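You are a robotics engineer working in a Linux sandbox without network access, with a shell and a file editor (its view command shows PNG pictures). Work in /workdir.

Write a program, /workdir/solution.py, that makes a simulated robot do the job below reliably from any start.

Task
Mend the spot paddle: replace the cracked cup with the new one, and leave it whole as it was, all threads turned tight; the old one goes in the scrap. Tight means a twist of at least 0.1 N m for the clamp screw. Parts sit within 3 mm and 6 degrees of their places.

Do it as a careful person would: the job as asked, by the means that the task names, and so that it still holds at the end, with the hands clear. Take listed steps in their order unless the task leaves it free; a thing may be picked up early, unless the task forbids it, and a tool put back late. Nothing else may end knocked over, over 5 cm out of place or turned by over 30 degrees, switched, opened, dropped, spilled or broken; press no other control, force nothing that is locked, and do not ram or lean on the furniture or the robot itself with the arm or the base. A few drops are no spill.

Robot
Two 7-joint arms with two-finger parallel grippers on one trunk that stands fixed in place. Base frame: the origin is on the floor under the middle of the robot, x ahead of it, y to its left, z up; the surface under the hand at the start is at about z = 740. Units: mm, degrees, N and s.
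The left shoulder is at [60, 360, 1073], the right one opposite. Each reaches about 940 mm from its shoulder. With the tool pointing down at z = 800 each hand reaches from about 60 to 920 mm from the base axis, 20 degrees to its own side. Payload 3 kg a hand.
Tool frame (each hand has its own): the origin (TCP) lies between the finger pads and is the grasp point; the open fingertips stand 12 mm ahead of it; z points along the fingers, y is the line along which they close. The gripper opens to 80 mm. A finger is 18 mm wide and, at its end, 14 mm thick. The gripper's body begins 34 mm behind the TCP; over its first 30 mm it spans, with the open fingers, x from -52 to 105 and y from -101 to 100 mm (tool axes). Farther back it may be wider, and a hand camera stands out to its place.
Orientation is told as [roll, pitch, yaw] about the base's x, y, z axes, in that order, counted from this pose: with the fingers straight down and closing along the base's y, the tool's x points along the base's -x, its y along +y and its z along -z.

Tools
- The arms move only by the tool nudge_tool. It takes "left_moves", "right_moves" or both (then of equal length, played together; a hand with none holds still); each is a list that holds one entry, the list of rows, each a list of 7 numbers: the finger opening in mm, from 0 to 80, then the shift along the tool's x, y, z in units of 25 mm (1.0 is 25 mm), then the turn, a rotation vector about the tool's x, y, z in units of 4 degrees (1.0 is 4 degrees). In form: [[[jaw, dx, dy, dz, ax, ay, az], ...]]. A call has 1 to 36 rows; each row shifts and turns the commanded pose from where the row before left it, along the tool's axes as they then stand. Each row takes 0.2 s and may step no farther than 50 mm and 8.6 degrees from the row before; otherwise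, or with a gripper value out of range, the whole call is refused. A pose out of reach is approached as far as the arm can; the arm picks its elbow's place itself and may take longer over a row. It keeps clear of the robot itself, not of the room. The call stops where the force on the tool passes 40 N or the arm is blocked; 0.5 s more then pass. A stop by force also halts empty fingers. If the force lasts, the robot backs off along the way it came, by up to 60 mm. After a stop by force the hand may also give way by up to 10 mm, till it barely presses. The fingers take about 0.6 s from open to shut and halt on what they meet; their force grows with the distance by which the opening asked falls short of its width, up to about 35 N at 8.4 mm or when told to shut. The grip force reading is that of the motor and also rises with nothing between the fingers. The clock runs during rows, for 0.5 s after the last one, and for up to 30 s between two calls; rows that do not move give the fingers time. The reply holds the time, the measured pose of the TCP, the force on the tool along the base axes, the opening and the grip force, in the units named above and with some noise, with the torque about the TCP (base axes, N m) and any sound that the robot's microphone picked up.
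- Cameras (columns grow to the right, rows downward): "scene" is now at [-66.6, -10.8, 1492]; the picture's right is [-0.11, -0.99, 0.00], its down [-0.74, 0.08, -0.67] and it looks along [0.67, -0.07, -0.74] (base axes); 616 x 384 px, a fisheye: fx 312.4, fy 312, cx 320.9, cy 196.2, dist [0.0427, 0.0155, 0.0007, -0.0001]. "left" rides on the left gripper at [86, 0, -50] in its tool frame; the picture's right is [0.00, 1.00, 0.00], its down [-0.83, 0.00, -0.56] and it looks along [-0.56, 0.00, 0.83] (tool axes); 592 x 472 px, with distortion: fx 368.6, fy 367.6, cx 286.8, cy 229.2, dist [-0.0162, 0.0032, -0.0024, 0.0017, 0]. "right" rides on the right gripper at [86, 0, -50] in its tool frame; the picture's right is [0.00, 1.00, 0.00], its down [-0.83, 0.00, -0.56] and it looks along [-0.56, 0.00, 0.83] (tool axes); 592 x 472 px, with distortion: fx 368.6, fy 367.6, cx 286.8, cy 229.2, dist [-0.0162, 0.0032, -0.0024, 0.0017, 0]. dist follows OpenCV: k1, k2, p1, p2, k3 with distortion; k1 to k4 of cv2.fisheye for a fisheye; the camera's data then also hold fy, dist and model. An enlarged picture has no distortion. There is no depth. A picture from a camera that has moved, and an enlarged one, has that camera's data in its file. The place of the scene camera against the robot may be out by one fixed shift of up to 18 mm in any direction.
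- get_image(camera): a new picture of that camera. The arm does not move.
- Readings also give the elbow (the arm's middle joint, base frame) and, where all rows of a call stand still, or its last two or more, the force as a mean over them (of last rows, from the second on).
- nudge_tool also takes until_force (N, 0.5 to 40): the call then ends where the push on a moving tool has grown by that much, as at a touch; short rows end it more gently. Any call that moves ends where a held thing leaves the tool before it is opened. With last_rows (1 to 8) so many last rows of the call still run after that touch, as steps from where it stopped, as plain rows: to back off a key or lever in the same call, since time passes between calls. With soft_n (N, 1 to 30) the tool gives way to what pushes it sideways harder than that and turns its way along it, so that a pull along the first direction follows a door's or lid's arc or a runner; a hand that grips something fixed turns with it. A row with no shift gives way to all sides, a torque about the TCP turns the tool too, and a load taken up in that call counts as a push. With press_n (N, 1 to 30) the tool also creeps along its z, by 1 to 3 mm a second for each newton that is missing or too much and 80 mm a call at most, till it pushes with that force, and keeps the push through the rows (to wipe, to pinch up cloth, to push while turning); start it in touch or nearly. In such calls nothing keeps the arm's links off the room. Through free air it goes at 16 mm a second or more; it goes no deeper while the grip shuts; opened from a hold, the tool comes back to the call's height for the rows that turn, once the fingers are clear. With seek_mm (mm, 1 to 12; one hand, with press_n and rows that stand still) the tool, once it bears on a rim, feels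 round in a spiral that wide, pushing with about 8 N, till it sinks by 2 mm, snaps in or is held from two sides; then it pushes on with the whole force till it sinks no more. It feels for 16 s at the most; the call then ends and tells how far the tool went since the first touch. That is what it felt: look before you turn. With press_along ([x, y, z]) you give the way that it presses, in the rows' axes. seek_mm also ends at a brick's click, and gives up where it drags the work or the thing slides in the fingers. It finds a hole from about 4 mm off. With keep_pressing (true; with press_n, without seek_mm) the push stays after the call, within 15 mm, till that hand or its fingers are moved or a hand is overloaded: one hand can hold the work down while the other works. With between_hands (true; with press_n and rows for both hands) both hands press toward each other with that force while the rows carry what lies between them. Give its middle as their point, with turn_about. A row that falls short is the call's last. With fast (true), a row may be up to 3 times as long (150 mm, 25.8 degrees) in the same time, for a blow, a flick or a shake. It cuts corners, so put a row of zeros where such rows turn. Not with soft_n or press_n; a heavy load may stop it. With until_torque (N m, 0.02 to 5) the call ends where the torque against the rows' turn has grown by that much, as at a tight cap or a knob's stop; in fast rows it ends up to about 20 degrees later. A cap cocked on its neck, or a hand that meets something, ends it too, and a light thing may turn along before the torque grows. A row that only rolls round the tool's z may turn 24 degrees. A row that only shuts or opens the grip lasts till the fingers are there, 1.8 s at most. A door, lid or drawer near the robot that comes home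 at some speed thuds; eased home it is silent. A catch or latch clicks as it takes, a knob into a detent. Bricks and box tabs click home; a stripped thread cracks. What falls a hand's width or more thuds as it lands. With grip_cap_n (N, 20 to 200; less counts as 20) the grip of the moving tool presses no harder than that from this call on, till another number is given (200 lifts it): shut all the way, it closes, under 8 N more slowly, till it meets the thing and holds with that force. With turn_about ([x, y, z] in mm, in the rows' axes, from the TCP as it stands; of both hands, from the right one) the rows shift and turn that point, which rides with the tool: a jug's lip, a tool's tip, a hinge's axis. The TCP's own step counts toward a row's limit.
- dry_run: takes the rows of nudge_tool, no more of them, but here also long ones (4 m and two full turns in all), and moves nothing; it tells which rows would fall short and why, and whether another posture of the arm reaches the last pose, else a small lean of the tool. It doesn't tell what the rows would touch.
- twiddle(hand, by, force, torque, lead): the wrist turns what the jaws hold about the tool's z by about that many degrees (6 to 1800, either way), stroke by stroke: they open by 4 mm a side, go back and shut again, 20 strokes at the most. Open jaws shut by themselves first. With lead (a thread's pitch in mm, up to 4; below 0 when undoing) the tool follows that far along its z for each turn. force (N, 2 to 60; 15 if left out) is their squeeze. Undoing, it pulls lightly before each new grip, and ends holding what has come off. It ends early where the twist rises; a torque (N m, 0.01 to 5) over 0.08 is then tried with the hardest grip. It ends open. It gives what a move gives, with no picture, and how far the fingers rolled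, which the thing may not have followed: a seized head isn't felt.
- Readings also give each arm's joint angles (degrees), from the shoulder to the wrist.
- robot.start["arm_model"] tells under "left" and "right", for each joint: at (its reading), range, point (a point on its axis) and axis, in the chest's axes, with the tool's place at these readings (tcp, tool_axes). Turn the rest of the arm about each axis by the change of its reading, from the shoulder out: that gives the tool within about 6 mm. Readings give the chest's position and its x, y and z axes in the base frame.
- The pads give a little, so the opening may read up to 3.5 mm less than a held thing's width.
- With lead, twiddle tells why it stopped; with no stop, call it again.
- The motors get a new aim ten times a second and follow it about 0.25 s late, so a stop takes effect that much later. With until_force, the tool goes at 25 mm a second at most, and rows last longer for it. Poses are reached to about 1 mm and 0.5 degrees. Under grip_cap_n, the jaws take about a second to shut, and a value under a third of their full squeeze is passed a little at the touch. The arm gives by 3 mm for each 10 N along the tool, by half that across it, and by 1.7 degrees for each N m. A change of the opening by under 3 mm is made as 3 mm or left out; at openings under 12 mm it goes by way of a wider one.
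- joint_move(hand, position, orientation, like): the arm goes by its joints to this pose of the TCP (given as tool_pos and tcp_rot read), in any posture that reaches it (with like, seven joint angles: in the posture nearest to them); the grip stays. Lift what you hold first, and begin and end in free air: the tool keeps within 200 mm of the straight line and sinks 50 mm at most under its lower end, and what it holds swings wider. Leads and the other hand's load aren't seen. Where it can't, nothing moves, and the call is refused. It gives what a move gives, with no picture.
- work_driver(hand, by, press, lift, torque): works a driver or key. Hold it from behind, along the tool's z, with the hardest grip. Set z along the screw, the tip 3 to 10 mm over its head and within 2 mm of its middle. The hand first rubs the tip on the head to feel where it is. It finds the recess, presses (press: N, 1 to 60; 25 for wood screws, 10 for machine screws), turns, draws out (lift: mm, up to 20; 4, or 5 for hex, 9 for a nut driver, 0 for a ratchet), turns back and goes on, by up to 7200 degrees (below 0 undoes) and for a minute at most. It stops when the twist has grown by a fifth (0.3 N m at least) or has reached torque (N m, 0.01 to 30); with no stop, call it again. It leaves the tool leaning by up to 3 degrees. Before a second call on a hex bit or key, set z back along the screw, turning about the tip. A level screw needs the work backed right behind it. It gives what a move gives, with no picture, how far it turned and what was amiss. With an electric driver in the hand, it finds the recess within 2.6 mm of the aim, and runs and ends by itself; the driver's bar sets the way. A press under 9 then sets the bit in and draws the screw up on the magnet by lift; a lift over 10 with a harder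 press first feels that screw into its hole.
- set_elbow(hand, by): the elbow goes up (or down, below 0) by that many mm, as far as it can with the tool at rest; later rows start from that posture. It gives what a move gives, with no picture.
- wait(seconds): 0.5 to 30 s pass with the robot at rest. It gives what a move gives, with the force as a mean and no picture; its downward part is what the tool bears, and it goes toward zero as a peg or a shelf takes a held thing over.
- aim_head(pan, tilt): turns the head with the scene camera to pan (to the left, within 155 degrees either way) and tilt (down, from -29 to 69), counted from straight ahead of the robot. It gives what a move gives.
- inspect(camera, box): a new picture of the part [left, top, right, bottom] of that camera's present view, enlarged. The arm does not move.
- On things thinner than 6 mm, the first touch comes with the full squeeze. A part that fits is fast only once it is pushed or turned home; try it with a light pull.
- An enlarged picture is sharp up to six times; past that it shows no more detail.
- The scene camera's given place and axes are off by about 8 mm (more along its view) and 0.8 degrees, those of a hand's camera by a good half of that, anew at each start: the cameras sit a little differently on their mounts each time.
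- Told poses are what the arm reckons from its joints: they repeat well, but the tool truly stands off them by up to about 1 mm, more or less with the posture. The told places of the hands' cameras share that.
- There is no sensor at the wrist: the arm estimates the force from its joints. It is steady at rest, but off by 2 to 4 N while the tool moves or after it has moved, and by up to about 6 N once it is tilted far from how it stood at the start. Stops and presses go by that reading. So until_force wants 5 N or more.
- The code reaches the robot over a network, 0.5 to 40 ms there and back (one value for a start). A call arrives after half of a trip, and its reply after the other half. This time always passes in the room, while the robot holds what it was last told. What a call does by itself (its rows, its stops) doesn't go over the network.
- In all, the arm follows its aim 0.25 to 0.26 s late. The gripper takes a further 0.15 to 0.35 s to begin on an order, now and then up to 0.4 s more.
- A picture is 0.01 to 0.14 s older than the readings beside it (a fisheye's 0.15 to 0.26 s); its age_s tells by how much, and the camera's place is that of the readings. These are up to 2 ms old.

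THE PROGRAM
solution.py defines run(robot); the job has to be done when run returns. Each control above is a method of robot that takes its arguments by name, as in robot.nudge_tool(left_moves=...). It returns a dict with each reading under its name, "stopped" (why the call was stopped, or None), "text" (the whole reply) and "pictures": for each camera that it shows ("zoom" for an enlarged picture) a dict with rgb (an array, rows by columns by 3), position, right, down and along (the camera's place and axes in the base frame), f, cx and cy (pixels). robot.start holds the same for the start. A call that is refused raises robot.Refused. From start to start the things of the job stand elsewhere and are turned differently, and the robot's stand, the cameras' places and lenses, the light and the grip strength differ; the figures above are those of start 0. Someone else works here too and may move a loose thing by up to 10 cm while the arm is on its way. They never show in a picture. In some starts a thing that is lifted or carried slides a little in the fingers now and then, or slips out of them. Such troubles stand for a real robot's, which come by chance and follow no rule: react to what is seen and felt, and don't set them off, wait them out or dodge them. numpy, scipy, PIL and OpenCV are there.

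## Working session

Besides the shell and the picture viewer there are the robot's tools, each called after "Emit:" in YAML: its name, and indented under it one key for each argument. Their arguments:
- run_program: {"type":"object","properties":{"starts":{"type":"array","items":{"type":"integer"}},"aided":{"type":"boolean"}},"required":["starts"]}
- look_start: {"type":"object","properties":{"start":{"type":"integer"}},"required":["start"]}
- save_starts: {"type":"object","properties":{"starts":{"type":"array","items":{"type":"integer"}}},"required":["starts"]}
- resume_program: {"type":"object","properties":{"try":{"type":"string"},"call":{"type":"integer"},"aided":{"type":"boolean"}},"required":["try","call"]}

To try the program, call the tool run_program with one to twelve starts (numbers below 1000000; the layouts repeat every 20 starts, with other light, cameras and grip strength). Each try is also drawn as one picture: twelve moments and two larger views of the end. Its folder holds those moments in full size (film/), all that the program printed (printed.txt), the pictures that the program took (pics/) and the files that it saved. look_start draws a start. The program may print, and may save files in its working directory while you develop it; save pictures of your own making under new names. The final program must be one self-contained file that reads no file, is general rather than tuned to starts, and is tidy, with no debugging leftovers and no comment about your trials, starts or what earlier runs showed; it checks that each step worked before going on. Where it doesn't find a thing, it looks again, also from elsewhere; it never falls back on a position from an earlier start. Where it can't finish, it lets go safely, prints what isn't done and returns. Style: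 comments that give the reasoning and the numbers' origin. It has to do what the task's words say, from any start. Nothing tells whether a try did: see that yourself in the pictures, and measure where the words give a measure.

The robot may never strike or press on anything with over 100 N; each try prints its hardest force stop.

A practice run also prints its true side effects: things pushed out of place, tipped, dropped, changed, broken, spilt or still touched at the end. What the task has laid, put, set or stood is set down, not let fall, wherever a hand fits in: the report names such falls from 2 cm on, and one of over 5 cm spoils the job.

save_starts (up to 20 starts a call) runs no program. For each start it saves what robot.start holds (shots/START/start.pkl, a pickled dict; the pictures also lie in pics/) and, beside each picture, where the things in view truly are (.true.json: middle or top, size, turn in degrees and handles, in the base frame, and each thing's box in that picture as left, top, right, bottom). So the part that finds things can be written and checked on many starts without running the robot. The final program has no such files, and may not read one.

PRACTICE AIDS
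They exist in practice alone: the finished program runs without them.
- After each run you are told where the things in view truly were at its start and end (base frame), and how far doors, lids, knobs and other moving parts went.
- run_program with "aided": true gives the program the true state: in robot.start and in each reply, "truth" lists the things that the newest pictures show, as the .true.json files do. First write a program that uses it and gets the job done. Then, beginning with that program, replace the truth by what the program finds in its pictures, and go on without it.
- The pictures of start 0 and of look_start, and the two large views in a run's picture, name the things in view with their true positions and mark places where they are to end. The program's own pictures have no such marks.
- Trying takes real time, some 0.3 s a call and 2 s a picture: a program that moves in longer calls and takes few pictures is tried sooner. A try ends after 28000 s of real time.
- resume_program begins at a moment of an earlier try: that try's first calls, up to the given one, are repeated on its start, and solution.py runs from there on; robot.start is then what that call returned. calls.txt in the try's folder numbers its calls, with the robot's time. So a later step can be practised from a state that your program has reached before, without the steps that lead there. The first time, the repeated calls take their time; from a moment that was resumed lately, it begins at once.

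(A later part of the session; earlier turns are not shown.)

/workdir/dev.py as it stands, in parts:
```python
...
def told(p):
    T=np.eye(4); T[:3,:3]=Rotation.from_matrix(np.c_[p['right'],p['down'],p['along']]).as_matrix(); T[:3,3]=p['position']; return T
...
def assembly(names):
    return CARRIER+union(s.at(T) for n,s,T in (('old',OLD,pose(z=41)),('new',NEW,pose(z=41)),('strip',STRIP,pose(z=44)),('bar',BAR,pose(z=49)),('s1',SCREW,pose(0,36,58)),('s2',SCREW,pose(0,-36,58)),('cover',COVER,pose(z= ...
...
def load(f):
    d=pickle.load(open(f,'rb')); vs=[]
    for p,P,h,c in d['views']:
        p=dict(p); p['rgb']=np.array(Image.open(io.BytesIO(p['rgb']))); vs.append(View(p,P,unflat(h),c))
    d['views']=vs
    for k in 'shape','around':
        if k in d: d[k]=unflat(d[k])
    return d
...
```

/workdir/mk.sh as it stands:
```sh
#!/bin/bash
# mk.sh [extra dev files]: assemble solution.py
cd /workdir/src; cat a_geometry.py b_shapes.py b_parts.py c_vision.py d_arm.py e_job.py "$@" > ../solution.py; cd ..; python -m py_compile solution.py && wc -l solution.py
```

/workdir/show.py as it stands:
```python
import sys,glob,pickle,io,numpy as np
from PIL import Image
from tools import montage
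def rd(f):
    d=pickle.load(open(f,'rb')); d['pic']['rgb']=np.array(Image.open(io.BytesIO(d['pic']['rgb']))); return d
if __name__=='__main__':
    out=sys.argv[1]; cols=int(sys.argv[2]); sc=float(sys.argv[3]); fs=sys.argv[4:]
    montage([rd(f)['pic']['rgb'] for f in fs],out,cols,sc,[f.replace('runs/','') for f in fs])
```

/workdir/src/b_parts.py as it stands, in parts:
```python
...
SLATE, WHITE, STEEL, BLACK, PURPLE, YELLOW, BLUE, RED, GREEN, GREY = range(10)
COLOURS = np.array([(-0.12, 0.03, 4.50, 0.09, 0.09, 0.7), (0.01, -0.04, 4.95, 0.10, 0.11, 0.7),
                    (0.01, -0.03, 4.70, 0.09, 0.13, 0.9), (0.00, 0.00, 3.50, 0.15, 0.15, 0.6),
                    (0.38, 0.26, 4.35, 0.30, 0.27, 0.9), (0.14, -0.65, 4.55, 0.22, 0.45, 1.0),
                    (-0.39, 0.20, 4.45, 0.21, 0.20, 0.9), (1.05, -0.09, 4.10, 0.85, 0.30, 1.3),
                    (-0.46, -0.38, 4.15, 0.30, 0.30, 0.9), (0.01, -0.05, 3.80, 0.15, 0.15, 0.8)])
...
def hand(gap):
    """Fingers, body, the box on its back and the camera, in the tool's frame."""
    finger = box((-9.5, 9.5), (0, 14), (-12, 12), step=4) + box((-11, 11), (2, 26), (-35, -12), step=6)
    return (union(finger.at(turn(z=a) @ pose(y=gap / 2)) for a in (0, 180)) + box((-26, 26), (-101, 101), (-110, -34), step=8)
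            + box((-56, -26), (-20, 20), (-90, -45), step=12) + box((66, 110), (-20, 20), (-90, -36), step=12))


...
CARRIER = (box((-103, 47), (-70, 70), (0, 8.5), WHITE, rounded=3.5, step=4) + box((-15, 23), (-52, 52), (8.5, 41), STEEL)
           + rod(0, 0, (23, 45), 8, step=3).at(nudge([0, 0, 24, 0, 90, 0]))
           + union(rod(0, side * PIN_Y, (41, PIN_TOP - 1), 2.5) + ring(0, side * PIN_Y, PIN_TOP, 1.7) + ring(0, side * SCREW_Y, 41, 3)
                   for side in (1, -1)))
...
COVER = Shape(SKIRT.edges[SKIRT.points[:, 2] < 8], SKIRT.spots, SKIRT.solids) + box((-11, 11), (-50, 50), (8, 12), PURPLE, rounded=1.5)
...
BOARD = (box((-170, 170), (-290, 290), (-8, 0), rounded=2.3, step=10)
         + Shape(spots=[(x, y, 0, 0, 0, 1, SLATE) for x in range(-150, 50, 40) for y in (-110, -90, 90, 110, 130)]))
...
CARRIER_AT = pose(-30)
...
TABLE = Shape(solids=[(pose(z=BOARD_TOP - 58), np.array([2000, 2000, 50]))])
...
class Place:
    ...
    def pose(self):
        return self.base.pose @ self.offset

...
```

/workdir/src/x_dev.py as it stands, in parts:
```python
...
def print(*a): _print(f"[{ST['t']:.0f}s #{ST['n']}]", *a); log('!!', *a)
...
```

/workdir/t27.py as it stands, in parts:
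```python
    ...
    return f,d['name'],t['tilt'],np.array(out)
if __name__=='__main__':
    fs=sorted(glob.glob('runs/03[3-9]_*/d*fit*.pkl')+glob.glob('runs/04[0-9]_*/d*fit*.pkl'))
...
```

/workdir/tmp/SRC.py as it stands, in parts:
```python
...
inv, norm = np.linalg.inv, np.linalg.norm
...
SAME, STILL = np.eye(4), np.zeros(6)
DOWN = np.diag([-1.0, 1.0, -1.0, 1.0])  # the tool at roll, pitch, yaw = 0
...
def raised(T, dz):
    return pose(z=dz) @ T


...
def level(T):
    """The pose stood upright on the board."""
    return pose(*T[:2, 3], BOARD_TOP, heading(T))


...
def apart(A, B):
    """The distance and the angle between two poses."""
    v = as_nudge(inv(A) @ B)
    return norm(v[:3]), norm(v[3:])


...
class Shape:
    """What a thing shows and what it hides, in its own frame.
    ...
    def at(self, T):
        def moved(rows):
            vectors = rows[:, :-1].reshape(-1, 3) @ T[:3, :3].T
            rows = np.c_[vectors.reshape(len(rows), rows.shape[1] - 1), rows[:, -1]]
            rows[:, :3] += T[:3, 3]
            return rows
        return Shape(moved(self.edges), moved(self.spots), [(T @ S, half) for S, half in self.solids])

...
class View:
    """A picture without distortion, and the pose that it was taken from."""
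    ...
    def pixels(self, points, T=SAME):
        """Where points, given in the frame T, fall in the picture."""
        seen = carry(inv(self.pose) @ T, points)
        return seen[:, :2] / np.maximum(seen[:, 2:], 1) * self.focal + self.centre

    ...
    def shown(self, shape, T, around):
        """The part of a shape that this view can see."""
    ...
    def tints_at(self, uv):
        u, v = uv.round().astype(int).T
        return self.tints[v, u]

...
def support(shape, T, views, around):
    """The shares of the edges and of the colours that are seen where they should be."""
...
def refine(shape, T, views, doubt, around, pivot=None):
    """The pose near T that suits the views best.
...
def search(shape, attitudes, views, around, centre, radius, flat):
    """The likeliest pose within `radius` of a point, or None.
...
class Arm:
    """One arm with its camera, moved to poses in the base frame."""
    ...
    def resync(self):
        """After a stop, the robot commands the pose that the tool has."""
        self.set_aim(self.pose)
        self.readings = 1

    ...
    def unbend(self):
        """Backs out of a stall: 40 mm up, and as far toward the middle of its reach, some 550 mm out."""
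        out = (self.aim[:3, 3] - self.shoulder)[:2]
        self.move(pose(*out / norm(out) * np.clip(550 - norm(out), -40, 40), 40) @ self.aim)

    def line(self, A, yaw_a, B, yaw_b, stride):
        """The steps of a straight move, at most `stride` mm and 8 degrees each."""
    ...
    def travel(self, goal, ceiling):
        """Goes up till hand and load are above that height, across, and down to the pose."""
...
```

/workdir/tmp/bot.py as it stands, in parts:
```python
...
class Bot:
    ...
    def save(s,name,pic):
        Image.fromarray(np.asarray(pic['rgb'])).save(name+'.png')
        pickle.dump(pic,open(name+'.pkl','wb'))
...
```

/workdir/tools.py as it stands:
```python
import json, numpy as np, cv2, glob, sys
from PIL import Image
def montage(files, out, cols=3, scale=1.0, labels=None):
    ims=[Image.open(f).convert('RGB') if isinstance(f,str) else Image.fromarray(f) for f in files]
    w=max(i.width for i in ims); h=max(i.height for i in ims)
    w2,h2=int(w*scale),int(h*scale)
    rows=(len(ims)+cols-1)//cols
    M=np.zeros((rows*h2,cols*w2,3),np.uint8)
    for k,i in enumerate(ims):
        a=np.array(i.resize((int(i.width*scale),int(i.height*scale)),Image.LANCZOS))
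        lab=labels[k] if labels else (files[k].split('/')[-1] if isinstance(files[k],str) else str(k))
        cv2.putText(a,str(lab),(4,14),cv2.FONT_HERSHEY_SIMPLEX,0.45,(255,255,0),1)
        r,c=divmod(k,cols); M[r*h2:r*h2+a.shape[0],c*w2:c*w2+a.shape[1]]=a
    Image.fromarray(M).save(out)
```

View /workdir/tmp/m551.png

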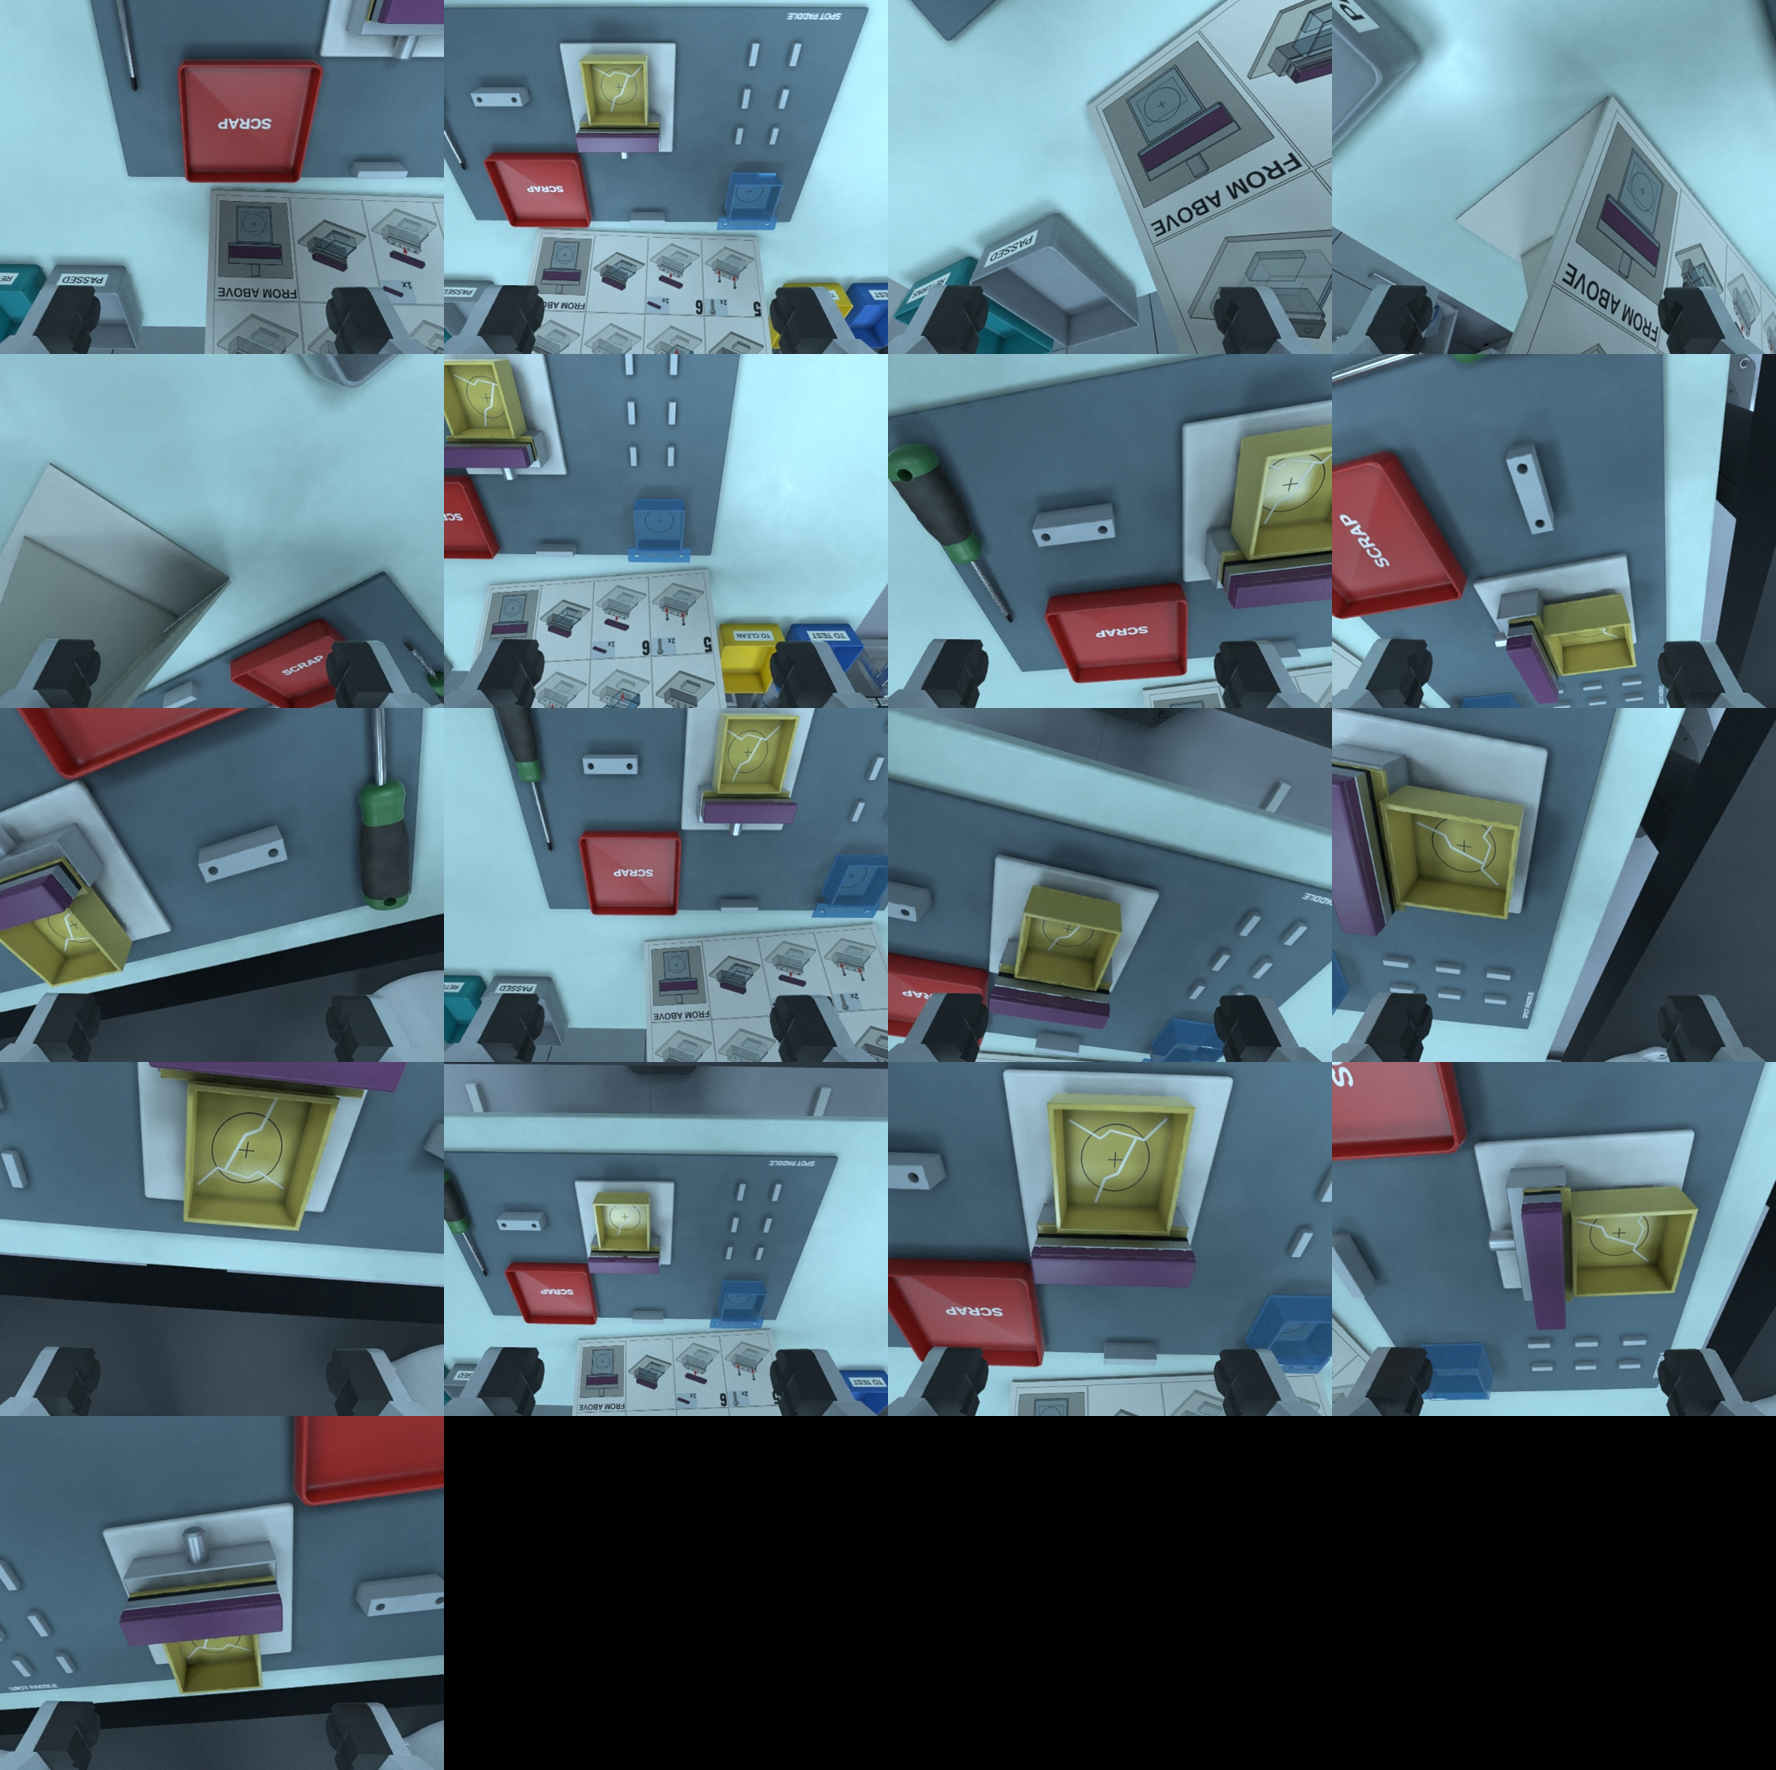

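```bash
cd /workdir && cat runs/058_start551/pics/004_right.json | cut -c1-900; echo; cat dev.py | head -70; ls shots | wc -l; ls runs | wc -l; ls runs/*/pics/004_right.png | wc -l
```

```text
{"position": [246.4, 1.0, 1120.7], "right": [0.0022, 1.0, -0.0005], "down": [0.8269, -0.0015, 0.5623], "along": [0.5623, -0.0016, -0.8269], "f": 368.6, "cx": 286.8, "cy": 229.2, "fy": 367.6, "dist": [-0.0162, 0.0032, -0.0024, 0.0017, 0], "model": "radial", "age_s": 0.104}

import sys,glob,pickle,io,os,time,numpy as np,types,cv2
from PIL import Image
from tools import montage
from show import rd
np.set_printoptions(suppress=True,linewidth=200,precision=2)
def build(files):
    src=''.join(open('/workdir/src/'+f).read() for f in files); open('/workdir/tmp/SRC.py','w').write(src); m=types.ModuleType('S'); sys.modules['S']=m; exec(compile(src,'/workdir/tmp/SRC.py','exec'),m.__dict__); return m
S=build([f for f in sorted(os.listdir('/workdir/src'),key=lambda f:f.replace('b_parts','b_z')) if f[0] in 'abcde' and f.endswith('.py')]); globals().update({k:v for k,v in S.__dict__.items() if not k.startswith('__')})
def pic(run,label):
    f=glob.glob(f'{run}/???_{label}.pkl'); return rd(sorted(f)[-1]) if f else None
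RUNS=['runs/023_start100']+sorted(glob.glob('runs/024_*'))
def tcp(d):
    h=d['cam']; T=np.eye(4); T[:3,:3]=Rotation.from_euler('xyz',d['read'][h+'_tcp_rot'],degrees=True).as_matrix(); T[:3,3]=d['read'][h+'_tool_pos']; return T@DOWN
def told(p):
    T=np.eye(4); T[:3,:3]=Rotation.from_matrix(np.c_[p['right'],p['down'],p['along']]).as_matrix(); T[:3,3]=p['position']; return T
def truth(d,name):
    OFF={'spot paddle board':(0,0,8),'paddle carrier':(28,0,0),'screw cover':(0,0,0),'clamp bar':(0,0,0),'rubber pad strip':(0,0,0),'new cup':(40.5,0,23),'cracked cup':(40.5,0,23),'red scrap tray':(0,0,0)}
    t=[t for t in d['truth'] if t['name']==name]
    if not t: return None
    t=t[0]; return pose(*t['centre'][:2],t['foot_top_z'][0],t['yaw']+90)@pose(*OFF[name])
def mkview(d,mount=None,cast=(0,0,0)):
    T=tcp(d); gap=d['read'][d['cam']+'_finger_gap']; v=View(d['pic'],told(d['pic']) if mount is None else T@mount,hand(gap).at(T),cast); v.tool=T; v.gap=gap; return v
def draw(view,items,around=None,k=1,reach=2):
    im=cv2.resize(np.clip(view.rgb,0,255).astype('uint8'),None,fx=k,fy=k,interpolation=cv2.INTER_CUBIC)
    for shape,T in items:
        e=view.shown(shape,T,around or Shape()).edges
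        if not len(e): continue
        uv=view.pixels(e[:,:3],T); f,ac,w=view.match(e,T,reach); ok=(norm(f-uv,axis=1)<1.2)&(w>.1)
        for u,o in zip(uv,ok): cv2.circle(im,tuple(np.round((u*k+(k-1)/2)*16).astype(int)),18,(0,255,0) if o else (255,0,0),-1,cv2.LINE_AA,4)
    return im
OLD,NEW,STRIP,BAR=cup(YELLOW),cup(BLUE),slat(5,BLACK),slat(9,STEEL)
def assembly(names):
    return CARRIER+union(s.at(T) for n,s,T in (('old',OLD,pose(z=41)),('new',NEW,pose(z=41)),('strip',STRIP,pose(z=44)),('bar',BAR,pose(z=49)),('s1',SCREW,pose(0,36,58)),('s2',SCREW,pose(0,-36,58)),('cover',COVER,pose(z=59))) if n in names)
def unflat(f): return Shape(*f)
def load(f):
    d=pickle.load(open(f,'rb')); vs=[]
    for p,P,h,c in d['views']:
        p=dict(p); p['rgb']=np.array(Image.open(io.BytesIO(p['rgb']))); vs.append(View(p,P,unflat(h),c))
    d['views']=vs
    for k in 'shape','around':
        if k in d: d[k]=unflat(d[k])
    return d
NAMES={'carrier': 'paddle carrier', 'scrap tray': 'red scrap tray', 'pad strip': 'rubber pad strip', 'left screw': 'clamp screw', 'right screw': 'clamp screw'}
SHAPES={'screw cover':COVER,'clamp bar':BAR,'pad strip':STRIP,'cracked cup':OLD,'new cup':NEW,'left screw':SCREW,'right screw':SCREW,'scrap tray':TRAY}
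def tcentre(tr,name,near):
    c=[t for t in tr if t['name']==NAMES.get(name,name) and 'centre' in t]
    return min(c,key=lambda t:norm(near-t['centre'])) if c else None
20
210
138
```

```bash
cd /workdir && ls shots | tr '\n' ' '; ls shots/0 shots/0/pics; python -c "
import json;d=json.load(open('shots/0/pics/000_scene.true.json'));print(d if isinstance(d,list) else list(d)); " | cut -c1-1500
```

```text
0 1 10 11 12 13 14 15 16 17 18 19 2 3 4 5 6 7 8 9 shots/0:
pics
start.pkl

shots/0/pics:
000_left.json
000_left.png
000_left.true.json
000_right.json
000_right.png
000_right.true.json
000_scene.json
000_scene.png
000_scene.true.json
['time_s', 'things']
```

```bash
cd /workdir && cat > t29.py <<'EOF'
from dev import *
import json,re
def truthC(start):
    for cam in 'scene','right','left':
        for t in json.load(open(f'shots/{start%20}/pics/000_{cam}.true.json'))['things']:
            if t['name']=='screw cover': return pose(*t['centre'][:2],748,t['yaw']+90)
def overviews():
    seen=set()
    for run in sorted(glob.glob('runs/0*'),reverse=True):
        start=int(run.split('start')[1])
        for h in 'right','left':
            if (start,h) in seen: continue
            for f in sorted(glob.glob(f'{run}/pics/*_{h}.json'))[1:2]:
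                p=json.load(open(f))
                if norm(np.subtract(p['position'],[246,0,1120]))<25:
                    seen.add((start,h)); yield start,h,f
def getview(f,cast=(0,0,0)):
    p=json.load(open(f)); p['rgb']=np.array(Image.open(f[:-5]+'.png').convert('RGB')); C=told(p)
    T=pose()@DOWN; T[:3,3]=C[:3,3]-T[:3,:3]@np.array([86,0,-50])
    return View(p,C,hand(80).at(T),cast)
if __name__=='__main__':
    rows=[]
    for start,h,f in overviews():
        v=getview(f); C=truthC(start); B=C@inv(CARRIER_AT)
        sp=v.shown(BOARD,B,CARRIER.at(C)).spots
        cast=np.median(v.tints_at(v.pixels(sp[:,:3],B)),axis=0)-COLOURS[SLATE,:3]
        med=np.median(v.tints[::4,::4].reshape(-1,3),axis=0)
        rows.append(np.r_[start,h=='right',cast,med])
    a=np.array(rows); np.save('tmp/casts.npy',a); print(len(a))
    print('cast mean',a[:,2:5].mean(0),'sd',a[:,2:5].std(0),'min',a[:,2:5].min(0),'max',a[:,2:5].max(0))
    d=a[:,5:8]-a[:,2:5]; print('median - cast: mean',d.mean(0),'sd',d.std(0),'min',d.min(0),'max',d.max(0))
    print(a[np.argsort(-norm(a[:,2:4],axis=1))[:12]])
EOF
python t29.py
```

```text
240
cast mean [-0.02  0.02  0.06] sd [0.04 0.04 0.13] min [-0.22 -0.08 -0.28] max [0.13 0.15 0.42]
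median - cast: mean [-0.06 -0.03  4.65] sd [0.01 0.01 0.08] min [-0.08 -0.06  4.52] max [-0.02 -0.01  4.88]
[[551.     1.    -0.22   0.14   0.18  -0.28   0.11   4.81]
 [250.     0.    -0.16   0.11   0.32  -0.22   0.08   4.85]
 [255.     0.    -0.07   0.15   0.17  -0.13   0.12   4.83]
 [248.     1.    -0.13   0.08   0.14  -0.18   0.04   4.81]
 [144.     0.    -0.12   0.09   0.17  -0.17   0.05   4.83]
 [557.     0.    -0.11   0.08   0.23  -0.17   0.05   4.89]
 [323.     1.    -0.12   0.07  -0.    -0.17   0.04   4.61]
 [124.     0.     0.13  -0.05   0.11   0.05  -0.09   4.7 ]
 [314.     0.    -0.08   0.09   0.09  -0.14   0.06   4.7 ]
 [306.     0.    -0.1    0.08   0.12  -0.15   0.02   4.85]
 [306.     1.    -0.07   0.1    0.1   -0.13   0.03   4.88]
 [143.     0.    -0.07   0.1    0.32  -0.12   0.07   4.87]]
```

```bash
cd /workdir && cat > t30.py <<'EOF'
import os; os.environ['OMP_NUM_THREADS']=os.environ['OPENBLAS_NUM_THREADS']='1'
from t29 import *
cv2.setNumThreads(1)
from multiprocessing import Pool
sh=OLD.at(pose(z=41))+COVER.at(pose(z=59)); floor=TABLE.at(pose(z=8)); full=assembly(['old','strip','bar','s1','s2','cover'])
def one(a):
    start,h,f=a; out=[start,h=='right']; Ct=truthC(start)
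    for mode in 0,1:
        v=getview(f)
        if mode: v=getview(f,np.median(v.tints,axis=(0,1))-[-0.06,-0.03,4.65])
        C=search(sh,[SAME],[v],floor,np.array([500,0,748]),400,flat=True)
        out+=[999,999,0,0] if C is None else [*apart(C,Ct),*support(sh,C,[v],floor)]
    return out
if __name__=='__main__':
    with Pool(2) as p: a=np.array(p.map(one,list(overviews()),4),float)
    np.save('tmp/first.npy',a)
    for k in 2,6:
        ok=(a[:,k]<25)&(a[:,k+1]<8); print('mode',k,'right',ok.sum(),'of',len(a),'support of right: edges min %.2f p5 %.2f colours min %.2f p5 %.2f'%(a[ok,k+2].min(),np.percentile(a[ok,k+2],5),a[ok,k+3].min(),np.percentile(a[ok,k+3],5)))
        print(a[~ok])
EOF
timeout 3000 python t30.py > tmp/t30.txt 2>&1; cat tmp/t30.txt
```

```text
Still running in the background as job /tmp/bash_jobs.1000/953351870e4b (pid 19284).
```

```bash
cd /workdir && cat > src/z_test.py <<'EOF'


def run(robot):
    arm = Arm(robot, "right"); arm.jaw = 18
    def show(tag):
        r = arm.reply
        print(tag, r['right_tool_pos'], r['right_tcp_rot'], r['right_joint angles'], r['right_elbow'], r['stopped'], [r[k] for k in r if 'out of reach' in k])
    goal = pose(420, -620, 1050) @ DOWN
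    def dry(tag, ceiling):
        start = raised(arm.aim, max(0, ceiling - arm.aim[2, 3]))
        steps = arm.line(arm.aim, arm.yaw, start, arm.yaw, 20) + arm.line(start, arm.yaw, goal, 0, 40)
        rows = [[18.0, *map(float, np.divide(v, [25, 25, 25, 4, 4, 4]))] for _, v in steps]
        print('DRY', tag, robot.dry_run(right_moves=[rows])['text'][:400].replace('\n', ' | '))
    show('at'); dry('low', 890); dry('high', 1050)
    arm.unbend(); show('unbent'); dry('low', 890); dry('high', 1050)
    arm.reply = robot.set_elbow(hand='right', by=300); show('elbow'); print(arm.reply['text'][-500:]); arm.resync(); dry('low', 890); dry('high', 1050)
    print(arm.travel(goal, 878)); show('parked')
    print(arm.travel(pose(365, -230, 830) @ DOWN, 820)); show('stand')
    print(arm.travel(goal, 878)); show('parked')
    arm.reply = robot.joint_move(hand='right', position=[420, -620, 1050], orientation=[0, 0, 0], like=[0, 0, 0, 120, 0, 60, 0]); show('joint'); arm.resync()
    print(arm.travel(pose(365, -230, 830) @ DOWN, 820)); show('stand')
    print(arm.travel(goal, 878)); show('parked')
EOF
./mk.sh z_test.py
```

```text
1548 solution.py
```

Emit:
resume_program:
  try: "058_start551"
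  call: 192

```text
start 551: the program crashed; ended at 466 s after 0 calls; force stops 0; side effects: none; picture: runs/060_start551/film.png
truly, at the start (base frame, mm): new cup middle [545.0, 150.0, 765.0], turned -90.0 degrees; rubber pad strip middle [405.0, -50.0, 794.0], turned -90.0 degrees; clamp bar middle [405.0, -50.0, 801.0], turned -90.0 degrees; screw cover middle [405.0, -50.0, 813.0], turned -90.0 degrees; cracked cup middle [364.0, -50.0, 783.0], turned -90.0 degrees; scrap top [525.0, -190.0, 752.0], turned -90.0 degrees; red scrap tray middle [525.0, -190.0, 760.0], turned -90.0 degrees; cross screwdriver middle [385.0, -308.0, 763.0], turned 0.0 degrees; paddle carrier middle [377.0, -50.0, 780.0], turned -90.0 degrees; spot paddle board middle [435.0, -50.0, 756.0], turned -90.0 degrees; spot paddle leaflet middle [733.0, -25.0, 873.0], turned -93.0 degrees
truly, at the end (base frame, mm): new cup middle [544.0, 150.0, 765.0], turned -90.0 degrees; rubber pad strip middle [404.0, -50.0, 794.0], turned -90.0 degrees; clamp bar middle [404.0, -50.0, 801.0], turned -90.0 degrees; clamp screw middle [365.0, -185.0, 763.0], turned 135.0 degrees; clamp screw middle [365.0, -229.0, 763.0], turned 135.0 degrees; screw cover middle [313.0, 139.0, 762.0], turned -90.0 degrees; cracked cup middle [363.0, -50.0, 783.0], turned -90.0 degrees; scrap top [525.0, -190.0, 752.0], turned -90.0 degrees; cross screwdriver middle [385.0, -308.0, 763.0], turned 0.0 degrees; red scrap tray middle [525.0, -190.0, 760.0], turned -90.0 degrees; paddle carrier middle [376.0, -50.0, 780.0], turned -90.0 degrees; spot paddle board middle [435.0, -50.0, 756.0], turned -90.0 degrees; disinfectant spray trigger middle [580.0, 830.0, 979.0], turned to -0.0 degrees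 (shut 0.0, open 22.0); sponge middle [590.0, 720.0, 820.0]; disinfectant spray middle [580.0, 867.0, 917.0], turned 0.0 degrees
truly, parts that move: disinfectant spray trigger turns from 0 (shut) to 22 (open) degrees: -0 at the start, -0 to -0 on the way, -0 at the end
Traceback (most recent call last):
  File "solution.py", line 1530, in run
    arm = Arm(robot, "right"); arm.jaw = 18
  File "solution.py", line 683, in __init__
    told, camera = robot.start["pictures"][name], np.eye(4)
                   ~~~~~~~~~~~~~~~~~~~~~~~^^^^^^
KeyError: 'right'
```

```bash
cd /workdir && cat tmp/t30.txt; sed -i 's/    arm = Arm(robot, "right"); arm.jaw = 18/    robot.start = robot.get_image(camera="right"); arm = Arm(robot, "right"); arm.jaw = 18/' src/z_test.py && ./mk.sh z_test.py
```

```text
mode 2 right 212 of 240 support of right: edges min 0.51 p5 0.55 colours min 0.39 p5 0.51
[[551.     1.   417.37 174.87   0.     1.    20.49   0.85   0.62   0.93]
 [548.     1.    27.28   0.7    0.67   0.77  24.77   1.07   0.64   0.69]
 [544.     0.    25.26   0.61   0.66   0.56  27.14   1.05   0.61   0.62]
 [536.     1.    25.3    0.5    0.76   0.86  23.18   1.06   0.59   0.9 ]
 [521.     1.    26.02   1.23   0.69   0.62  26.86   1.67   0.68   0.81]
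 [410.     1.    25.33   0.92   0.6    0.82  26.2    0.44   0.6    0.94]
 [316.     0.   104.77 179.46   0.68   0.77  17.76   0.57   0.67   0.93]
 [313.     0.    27.38   0.57   0.54   0.92  24.04   0.71   0.66   0.98]
 [401.     1.    29.65   0.44   0.68   0.81  25.73   0.77   0.63   0.87]
 [319.     0.    29.47   0.79   0.66   0.83  26.84   0.33   0.65   0.89]
 [330.     0.    27.36   0.28   0.67   0.9   23.99   0.47   0.46   0.84]
 [328.     0.    28.62   0.63   0.6    0.64  28.6    0.61   0.58   0.62]
 [322.     1.    27.05   0.91   0.7    0.91  24.18   0.77   0.63   0.62]
 [224.     1.    32.31   0.4    0.64   0.55  24.37   0.71   0.52   0.89]
 [302.     1.    25.25   0.79   0.67   0.88  22.63   1.72   0.61   0.94]
 [255.     0.    27.54   0.5    0.61   0.77  22.17   0.71   0.78   0.91]
 [252.     1.    27.55   1.36   0.76   0.55  20.34   0.43   0.63   0.91]
 [251.     0.    97.05 179.48   0.68   0.79  96.74 179.45   0.68   0.79]
 [250.     0.    25.65   1.05   0.65   0.63  23.36   0.96   0.52   0.74]
 [245.     1.    96.13 179.62   0.69   0.79  19.57   0.6    0.62   0.99]
 [226.     0.    29.62   0.99   0.77   0.49  28.17   0.73   0.75   0.8 ]
 [162.     1.    25.02   3.81   0.6    0.59  24.32   1.31   0.62   0.97]
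 [190.     1.   105.39 179.88   0.78   0.79  17.6    0.83   0.7    0.99]
 [189.     0.    27.91   0.95   0.64   0.53  24.8    0.23   0.55   0.97]
 [185.     0.    25.13   0.78   0.73   0.74  20.29   1.11   0.73   0.99]
 [168.     0.    25.54   0.58   0.62   0.4   24.52   0.77   0.62   0.8 ]
 [162.     0.    30.97   1.06   0.77   0.98  24.85   0.92   0.63   0.93]
 [141.     0.    25.03   0.84   0.61   0.9   22.88   0.7    0.69   0.82]]
mode 6 right 220 of 240 support of right: edges min 0.46 p5 0.55 colours min 0.48 p5 0.61
[[551.     0.    22.16   0.48   0.68   0.95  91.21 179.42   0.72   0.8 ]
 [544.     0.    25.26   0.61   0.66   0.56  27.14   1.05   0.61   0.62]
 [536.     0.    20.6    1.32   0.75   0.93  93.   179.94   0.77   0.8 ]
 [523.     1.    21.81   1.44   0.58   0.74  95.39 179.79   0.78   0.11]
 [521.     1.    26.02   1.23   0.69   0.62  26.86   1.67   0.68   0.81]
 [410.     1.    25.33   0.92   0.6    0.82  26.2    0.44   0.6    0.94]
 [401.     1.    29.65   0.44   0.68   0.81  25.73   0.77   0.63   0.87]
 [319.     0.    29.47   0.79   0.66   0.83  26.84   0.33   0.65   0.89]
 [317.     0.    19.08   0.72   0.68   0.61  25.76   0.76   0.69   0.82]
 [328.     0.    28.62   0.63   0.6    0.64  28.6    0.61   0.58   0.62]
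 [255.     1.    24.33   0.53   0.73   0.74  25.56   0.59   0.71   0.54]
 [251.     0.    97.05 179.48   0.68   0.79  96.74 179.45   0.68   0.79]
 [242.     0.    23.51   0.38   0.57   0.96  27.47   0.89   0.63   0.97]
 [226.     0.    29.62   0.99   0.77   0.49  28.17   0.73   0.75   0.8 ]
 [166.     1.    24.46   0.79   0.66   0.89  27.94   0.36   0.62   0.63]
 [164.     1.    21.75   0.81   0.67   0.78  25.2    0.54   0.61   0.55]
 [203.     1.    17.41   0.82   0.74   0.99  93.16 179.94   0.72   0.74]
 [166.     0.    19.43   0.84   0.54   0.97  25.96   0.98   0.7    0.6 ]
 [135.     0.    22.31   1.37   0.57   0.83  27.68   0.53   0.72   0.6 ]
 [124.     1.    21.69   0.88   0.6    0.74  25.98   0.39   0.71   0.81]]
1548 solution.py
```

Emit:
resume_program:
  try: "058_start551"
  call: 192

```text
start 551: the program crashed; ended at 466 s after 1 calls; force stops 0; side effects: none; picture: runs/061_start551/film.png
truly, at the start (base frame, mm): new cup middle [545.0, 150.0, 765.0], turned -90.0 degrees; rubber pad strip middle [405.0, -50.0, 794.0], turned -90.0 degrees; clamp bar middle [405.0, -50.0, 801.0], turned -90.0 degrees; screw cover middle [405.0, -50.0, 813.0], turned -90.0 degrees; cracked cup middle [364.0, -50.0, 783.0], turned -90.0 degrees; scrap top [525.0, -190.0, 752.0], turned -90.0 degrees; red scrap tray middle [525.0, -190.0, 760.0], turned -90.0 degrees; cross screwdriver middle [385.0, -308.0, 763.0], turned 0.0 degrees; paddle carrier middle [377.0, -50.0, 780.0], turned -90.0 degrees; spot paddle board middle [435.0, -50.0, 756.0], turned -90.0 degrees; spot paddle leaflet middle [733.0, -25.0, 873.0], turned -93.0 degrees
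truly, at the end (base frame, mm): new cup middle [544.0, 150.0, 765.0], turned -90.0 degrees; rubber pad strip middle [404.0, -50.0, 794.0], turned -90.0 degrees; clamp bar middle [404.0, -50.0, 801.0], turned -90.0 degrees; clamp screw middle [365.0, -185.0, 763.0], turned 135.0 degrees; clamp screw middle [365.0, -229.0, 763.0], turned 135.0 degrees; screw cover middle [313.0, 139.0, 762.0], turned -90.0 degrees; cracked cup middle [363.0, -50.0, 783.0], turned -90.0 degrees; scrap top [525.0, -190.0, 752.0], turned -90.0 degrees; cross screwdriver middle [385.0, -308.0, 763.0], turned 0.0 degrees; red scrap tray middle [525.0, -190.0, 760.0], turned -90.0 degrees; paddle carrier middle [376.0, -50.0, 780.0], turned -90.0 degrees; spot paddle board middle [435.0, -50.0, 756.0], turned -90.0 degrees; disinfectant spray trigger middle [580.0, 830.0, 979.0], turned to -0.0 degrees (shut 0.0, open 22.0); sponge middle [590.0, 720.0, 820.0]; disinfectant spray middle [580.0, 867.0, 917.0], turned 0.0 degrees
truly, parts that move: disinfectant spray trigger turns from 0 (shut) to 22 (open) degrees: -0 at the start, -0 to -0 on the way, -0 at the end
Traceback (most recent call last):
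  File "solution.py", line 1530, in run
    robot.start = robot.get_image(camera="right"); arm = Arm(robot, "right"); arm.jaw = 18
                                                         ~~~^^^^^^^^^^^^^^^^
  File "solution.py", line 682, in __init__
    self.resync()
    ~~~~~~~~~~~^^
  File "solution.py", line 722, in resync
    self.set_aim(self.pose)
                 ^^^^^^^^^
  File "solution.py", line 695, in pose
    T[:3, :3] = Rotation.from_euler("xyz", self.reading("tcp_rot"), degrees=True).as_matrix()
                                           ~~~~~~~~~~~~^^^^^^^^^^^
  File "solution.py", line 690, in reading
    return self.reply[f"{self.name}_{what}"]
           ~~~~~~~~~~^^^^^^^^^^^^^^^^^^^^^^^
KeyError: 'right_tcp_rot'
```

```bash
cd /workdir && cat > t30.py <<'EOF'
import os; os.environ['OMP_NUM_THREADS']=os.environ['OPENBLAS_NUM_THREADS']='1'
from t29 import *
cv2.setNumThreads(1)
from multiprocessing import Pool
sh=OLD.at(pose(z=41))+COVER.at(pose(z=59)); full=assembly(['old','strip','bar','s1','s2','cover'])
def one(a):
    start,h,f=a; out=[start,h=='right']; Ct=truthC(start)
    v=getview(f); v=getview(f,np.median(v.tints,axis=(0,1))-[-0.06,-0.03,4.65])
    for s,z in (sh,26.3),(full,8):
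        t0=time.process_time()
        C=search(s,[SAME],[v],TABLE.at(pose(z=z)),np.array([500,0,748]),400,flat=True)
        if C is not None and s is sh: C=refine(full,level(C),[v],[4,4,4,.3,.3,1],Shape())
        out+=[999,999,0,0] if C is None else [*apart(C,Ct),*support(full,C,[v],Shape())]
    return out
if __name__=='__main__':
    with Pool(2) as p: a=np.array(p.map(one,list(overviews()),4),float)
    np.save('tmp/first.npy',a)
    for k in 2,6:
        ok=(a[:,k]<30)&(a[:,k+1]<8); print('mode',k,'right',ok.sum(),'of',len(a),'err %.1f'%a[ok,k].mean(),'support of right: edges min %.2f p5 %.2f colours min %.2f p5 %.2f'%(a[ok,k+2].min(),np.percentile(a[ok,k+2],5),a[ok,k+3].min(),np.percentile(a[ok,k+3],5)))
        print(a[~ok])
EOF
nohup python t30.py > tmp/t30.txt 2>&1 &
cd /workdir; sed -i 's/robot.start = robot.get_image(camera="right"); arm/robot.start["pictures"] = robot.get_image(camera="right")["pictures"]; arm/' src/z_test.py && ./mk.sh z_test.py
```

```text
1548 solution.py
```

Emit:
resume_program:
  try: "058_start551"
  call: 192

```text
start 551: the program ran to its end; ended at 494 s after 15 calls; force stops 0; side effects: none; picture: runs/062_start551/film.png
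truly, at the start (base frame, mm): new cup middle [545.0, 150.0, 765.0], turned -90.0 degrees; rubber pad strip middle [405.0, -50.0, 794.0], turned -90.0 degrees; clamp bar middle [405.0, -50.0, 801.0], turned -90.0 degrees; screw cover middle [405.0, -50.0, 813.0], turned -90.0 degrees; cracked cup middle [364.0, -50.0, 783.0], turned -90.0 degrees; scrap top [525.0, -190.0, 752.0], turned -90.0 degrees; red scrap tray middle [525.0, -190.0, 760.0], turned -90.0 degrees; cross screwdriver middle [385.0, -308.0, 763.0], turned 0.0 degrees; paddle carrier middle [377.0, -50.0, 780.0], turned -90.0 degrees; spot paddle board middle [435.0, -50.0, 756.0], turned -90.0 degrees; spot paddle leaflet middle [733.0, -25.0, 873.0], turned -93.0 degrees
truly, at the end (base frame, mm): new cup middle [544.0, 150.0, 765.0], turned -90.0 degrees; clamp bar middle [404.0, -50.0, 801.0], turned -90.0 degrees; screw cover middle [313.0, 139.0, 762.0], turned -90.0 degrees; cracked cup middle [363.0, -50.0, 783.0], turned -90.0 degrees; scrap top [525.0, -190.0, 752.0], turned -90.0 degrees; disinfectant spray trigger middle [580.0, 830.0, 979.0], turned to -0.0 degrees (shut 0.0, open 22.0); sponge middle [590.0, 720.0, 820.0]; disinfectant spray middle [580.0, 867.0, 917.0], turned 0.0 degrees; cross screwdriver middle [385.0, -308.0, 763.0], turned 0.0 degrees
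truly, parts that move: disinfectant spray trigger turns from 0 (shut) to 22 (open) degrees: -0 at the start, -0 to -0 on the way, -0 at the end
at [368.1, -257.3, 901.7] [0.0, 0.0, -0.2] [-89.5, 98.6, 96.6, 161.5, -86.5, 100.3, 72.0] [145.0, -673.0, 1035.0] None ["row 4 (row 4: the arm would meet the robot's body; short by 8.0 mm and 0.0 degrees)"]
DRY low right hand would fall short: row 1, 2, 3, 4, 5, 6, 7, 8, 9, 10 (row 1: the arm would meet the robot's body; short by 40.0 mm and 0.0 degrees; another posture of the arm reaches the last pose)
DRY high every row is in reach
unbent [406.7, -243.6, 941.7] [0.1, 0.0, 0.0] [-84.4, 81.5, 103.3, 153.6, -74.4, 88.1, 70.0] [170.1, -660.0, 1139.0] None []
DRY low every row is in reach
DRY high every row is in reach
elbow [406.3, -244.0, 941.6] [0.1, 0.0, 0.0] [-136.2, 21.3, 152.2, 160.5, -15.3, 39.5, 29.6] [53.2, -420.0, 1393.9] None ['row 1']
1.6]
right_tcp_rot: [0.1, 0.0, 0.0]
right_wrist_force: [0.0, -0.9, -1.7]
right_wrist_torque: [0.33, 0.01, -0.02]
right_finger_gap: 17.7
right_grasp_force: 0.1
right_joint angles: [-136.2, 21.3, 152.2, 160.5, -15.3, 39.5, 29.6]
right_elbow: [53.2, -420.0, 1393.9]
right hand out of reach, approached as far as the arm can: row 1
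chest position: [0.0, 0.1, 1073.3]
chest axes: [[1.0, 0.0, 0.0], [0.0, 1.0, -0.0002], [0.0, 0.0002, 1.0]]
head pan, tilt: [-12.9, 43.5]
stops so far: 1, the hardest at 40 N
DRY low every row is in reach
DRY high every row is in reach
True
parked [419.3, -620.1, 1050.0] [0.1, -0.1, 0.0] [-145.5, 39.6, 116.6, 137.4, -37.8, 68.0, -6.3] [-40.9, -519.0, 1340.0] None []
True
stand [365.1, -230.1, 829.4] [0.1, 0.0, 0.0] [-99.1, 2.8, 119.2, 168.0, -10.2, 13.5, 30.1] [134.8, -347.1, 1391.0] None []
True
parked [419.5, -619.7, 1050.4] [0.1, 0.0, 0.0] [-142.6, 43.5, 115.0, 137.0, -41.3, 70.6, -3.6] [-47.1, -536.0, 1326.1] None []
joint [420.5, -619.7, 1050.1] [0.1, 0.1, 0.0] [-15.4, -17.3, -19.5, 139.6, -6.8, 57.0, -30.5] [33.9, -381.1, 1398.0] None []
True
stand [364.9, -230.8, 829.1] [0.0, 0.1, 0.1] [8.6, -1.4, 14.8, 168.1, 1.9, 13.4, 21.5] [128.0, -327.9, 1391.0] None []
True
parked [419.6, -619.7, 1050.0] [0.1, 0.1, 0.1] [-14.2, -17.5, -20.7, 139.6, -7.3, 57.1, -30.2] [31.9, -383.1, 1397.9] None []
```

```bash
cd /workdir && sleep 540; cat tmp/t30.txt; pgrep -f t30.py | wc -l
```

```text
3
```

```bash
cd /workdir && for i in $(seq 56); do pgrep -f "python t30.py" >/dev/null || break; sleep 10; done; cat tmp/t30.txt; pgrep -fa "python t30.py"
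```

```text
(no output)
```

```bash
cd /workdir && ls -la tmp/t30.txt tmp/first.npy; ps aux | grep t30 | head; cat tmp/t30.txt
```

```text
-rw-r--r-- 1 agent agent 19328 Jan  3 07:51 tmp/first.npy
-rw-r--r-- 1 agent agent     0 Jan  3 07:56 tmp/t30.txt
agent    19480  0.0  0.0   4320  2668 ?        S    08:07   0:00 grep t30
```

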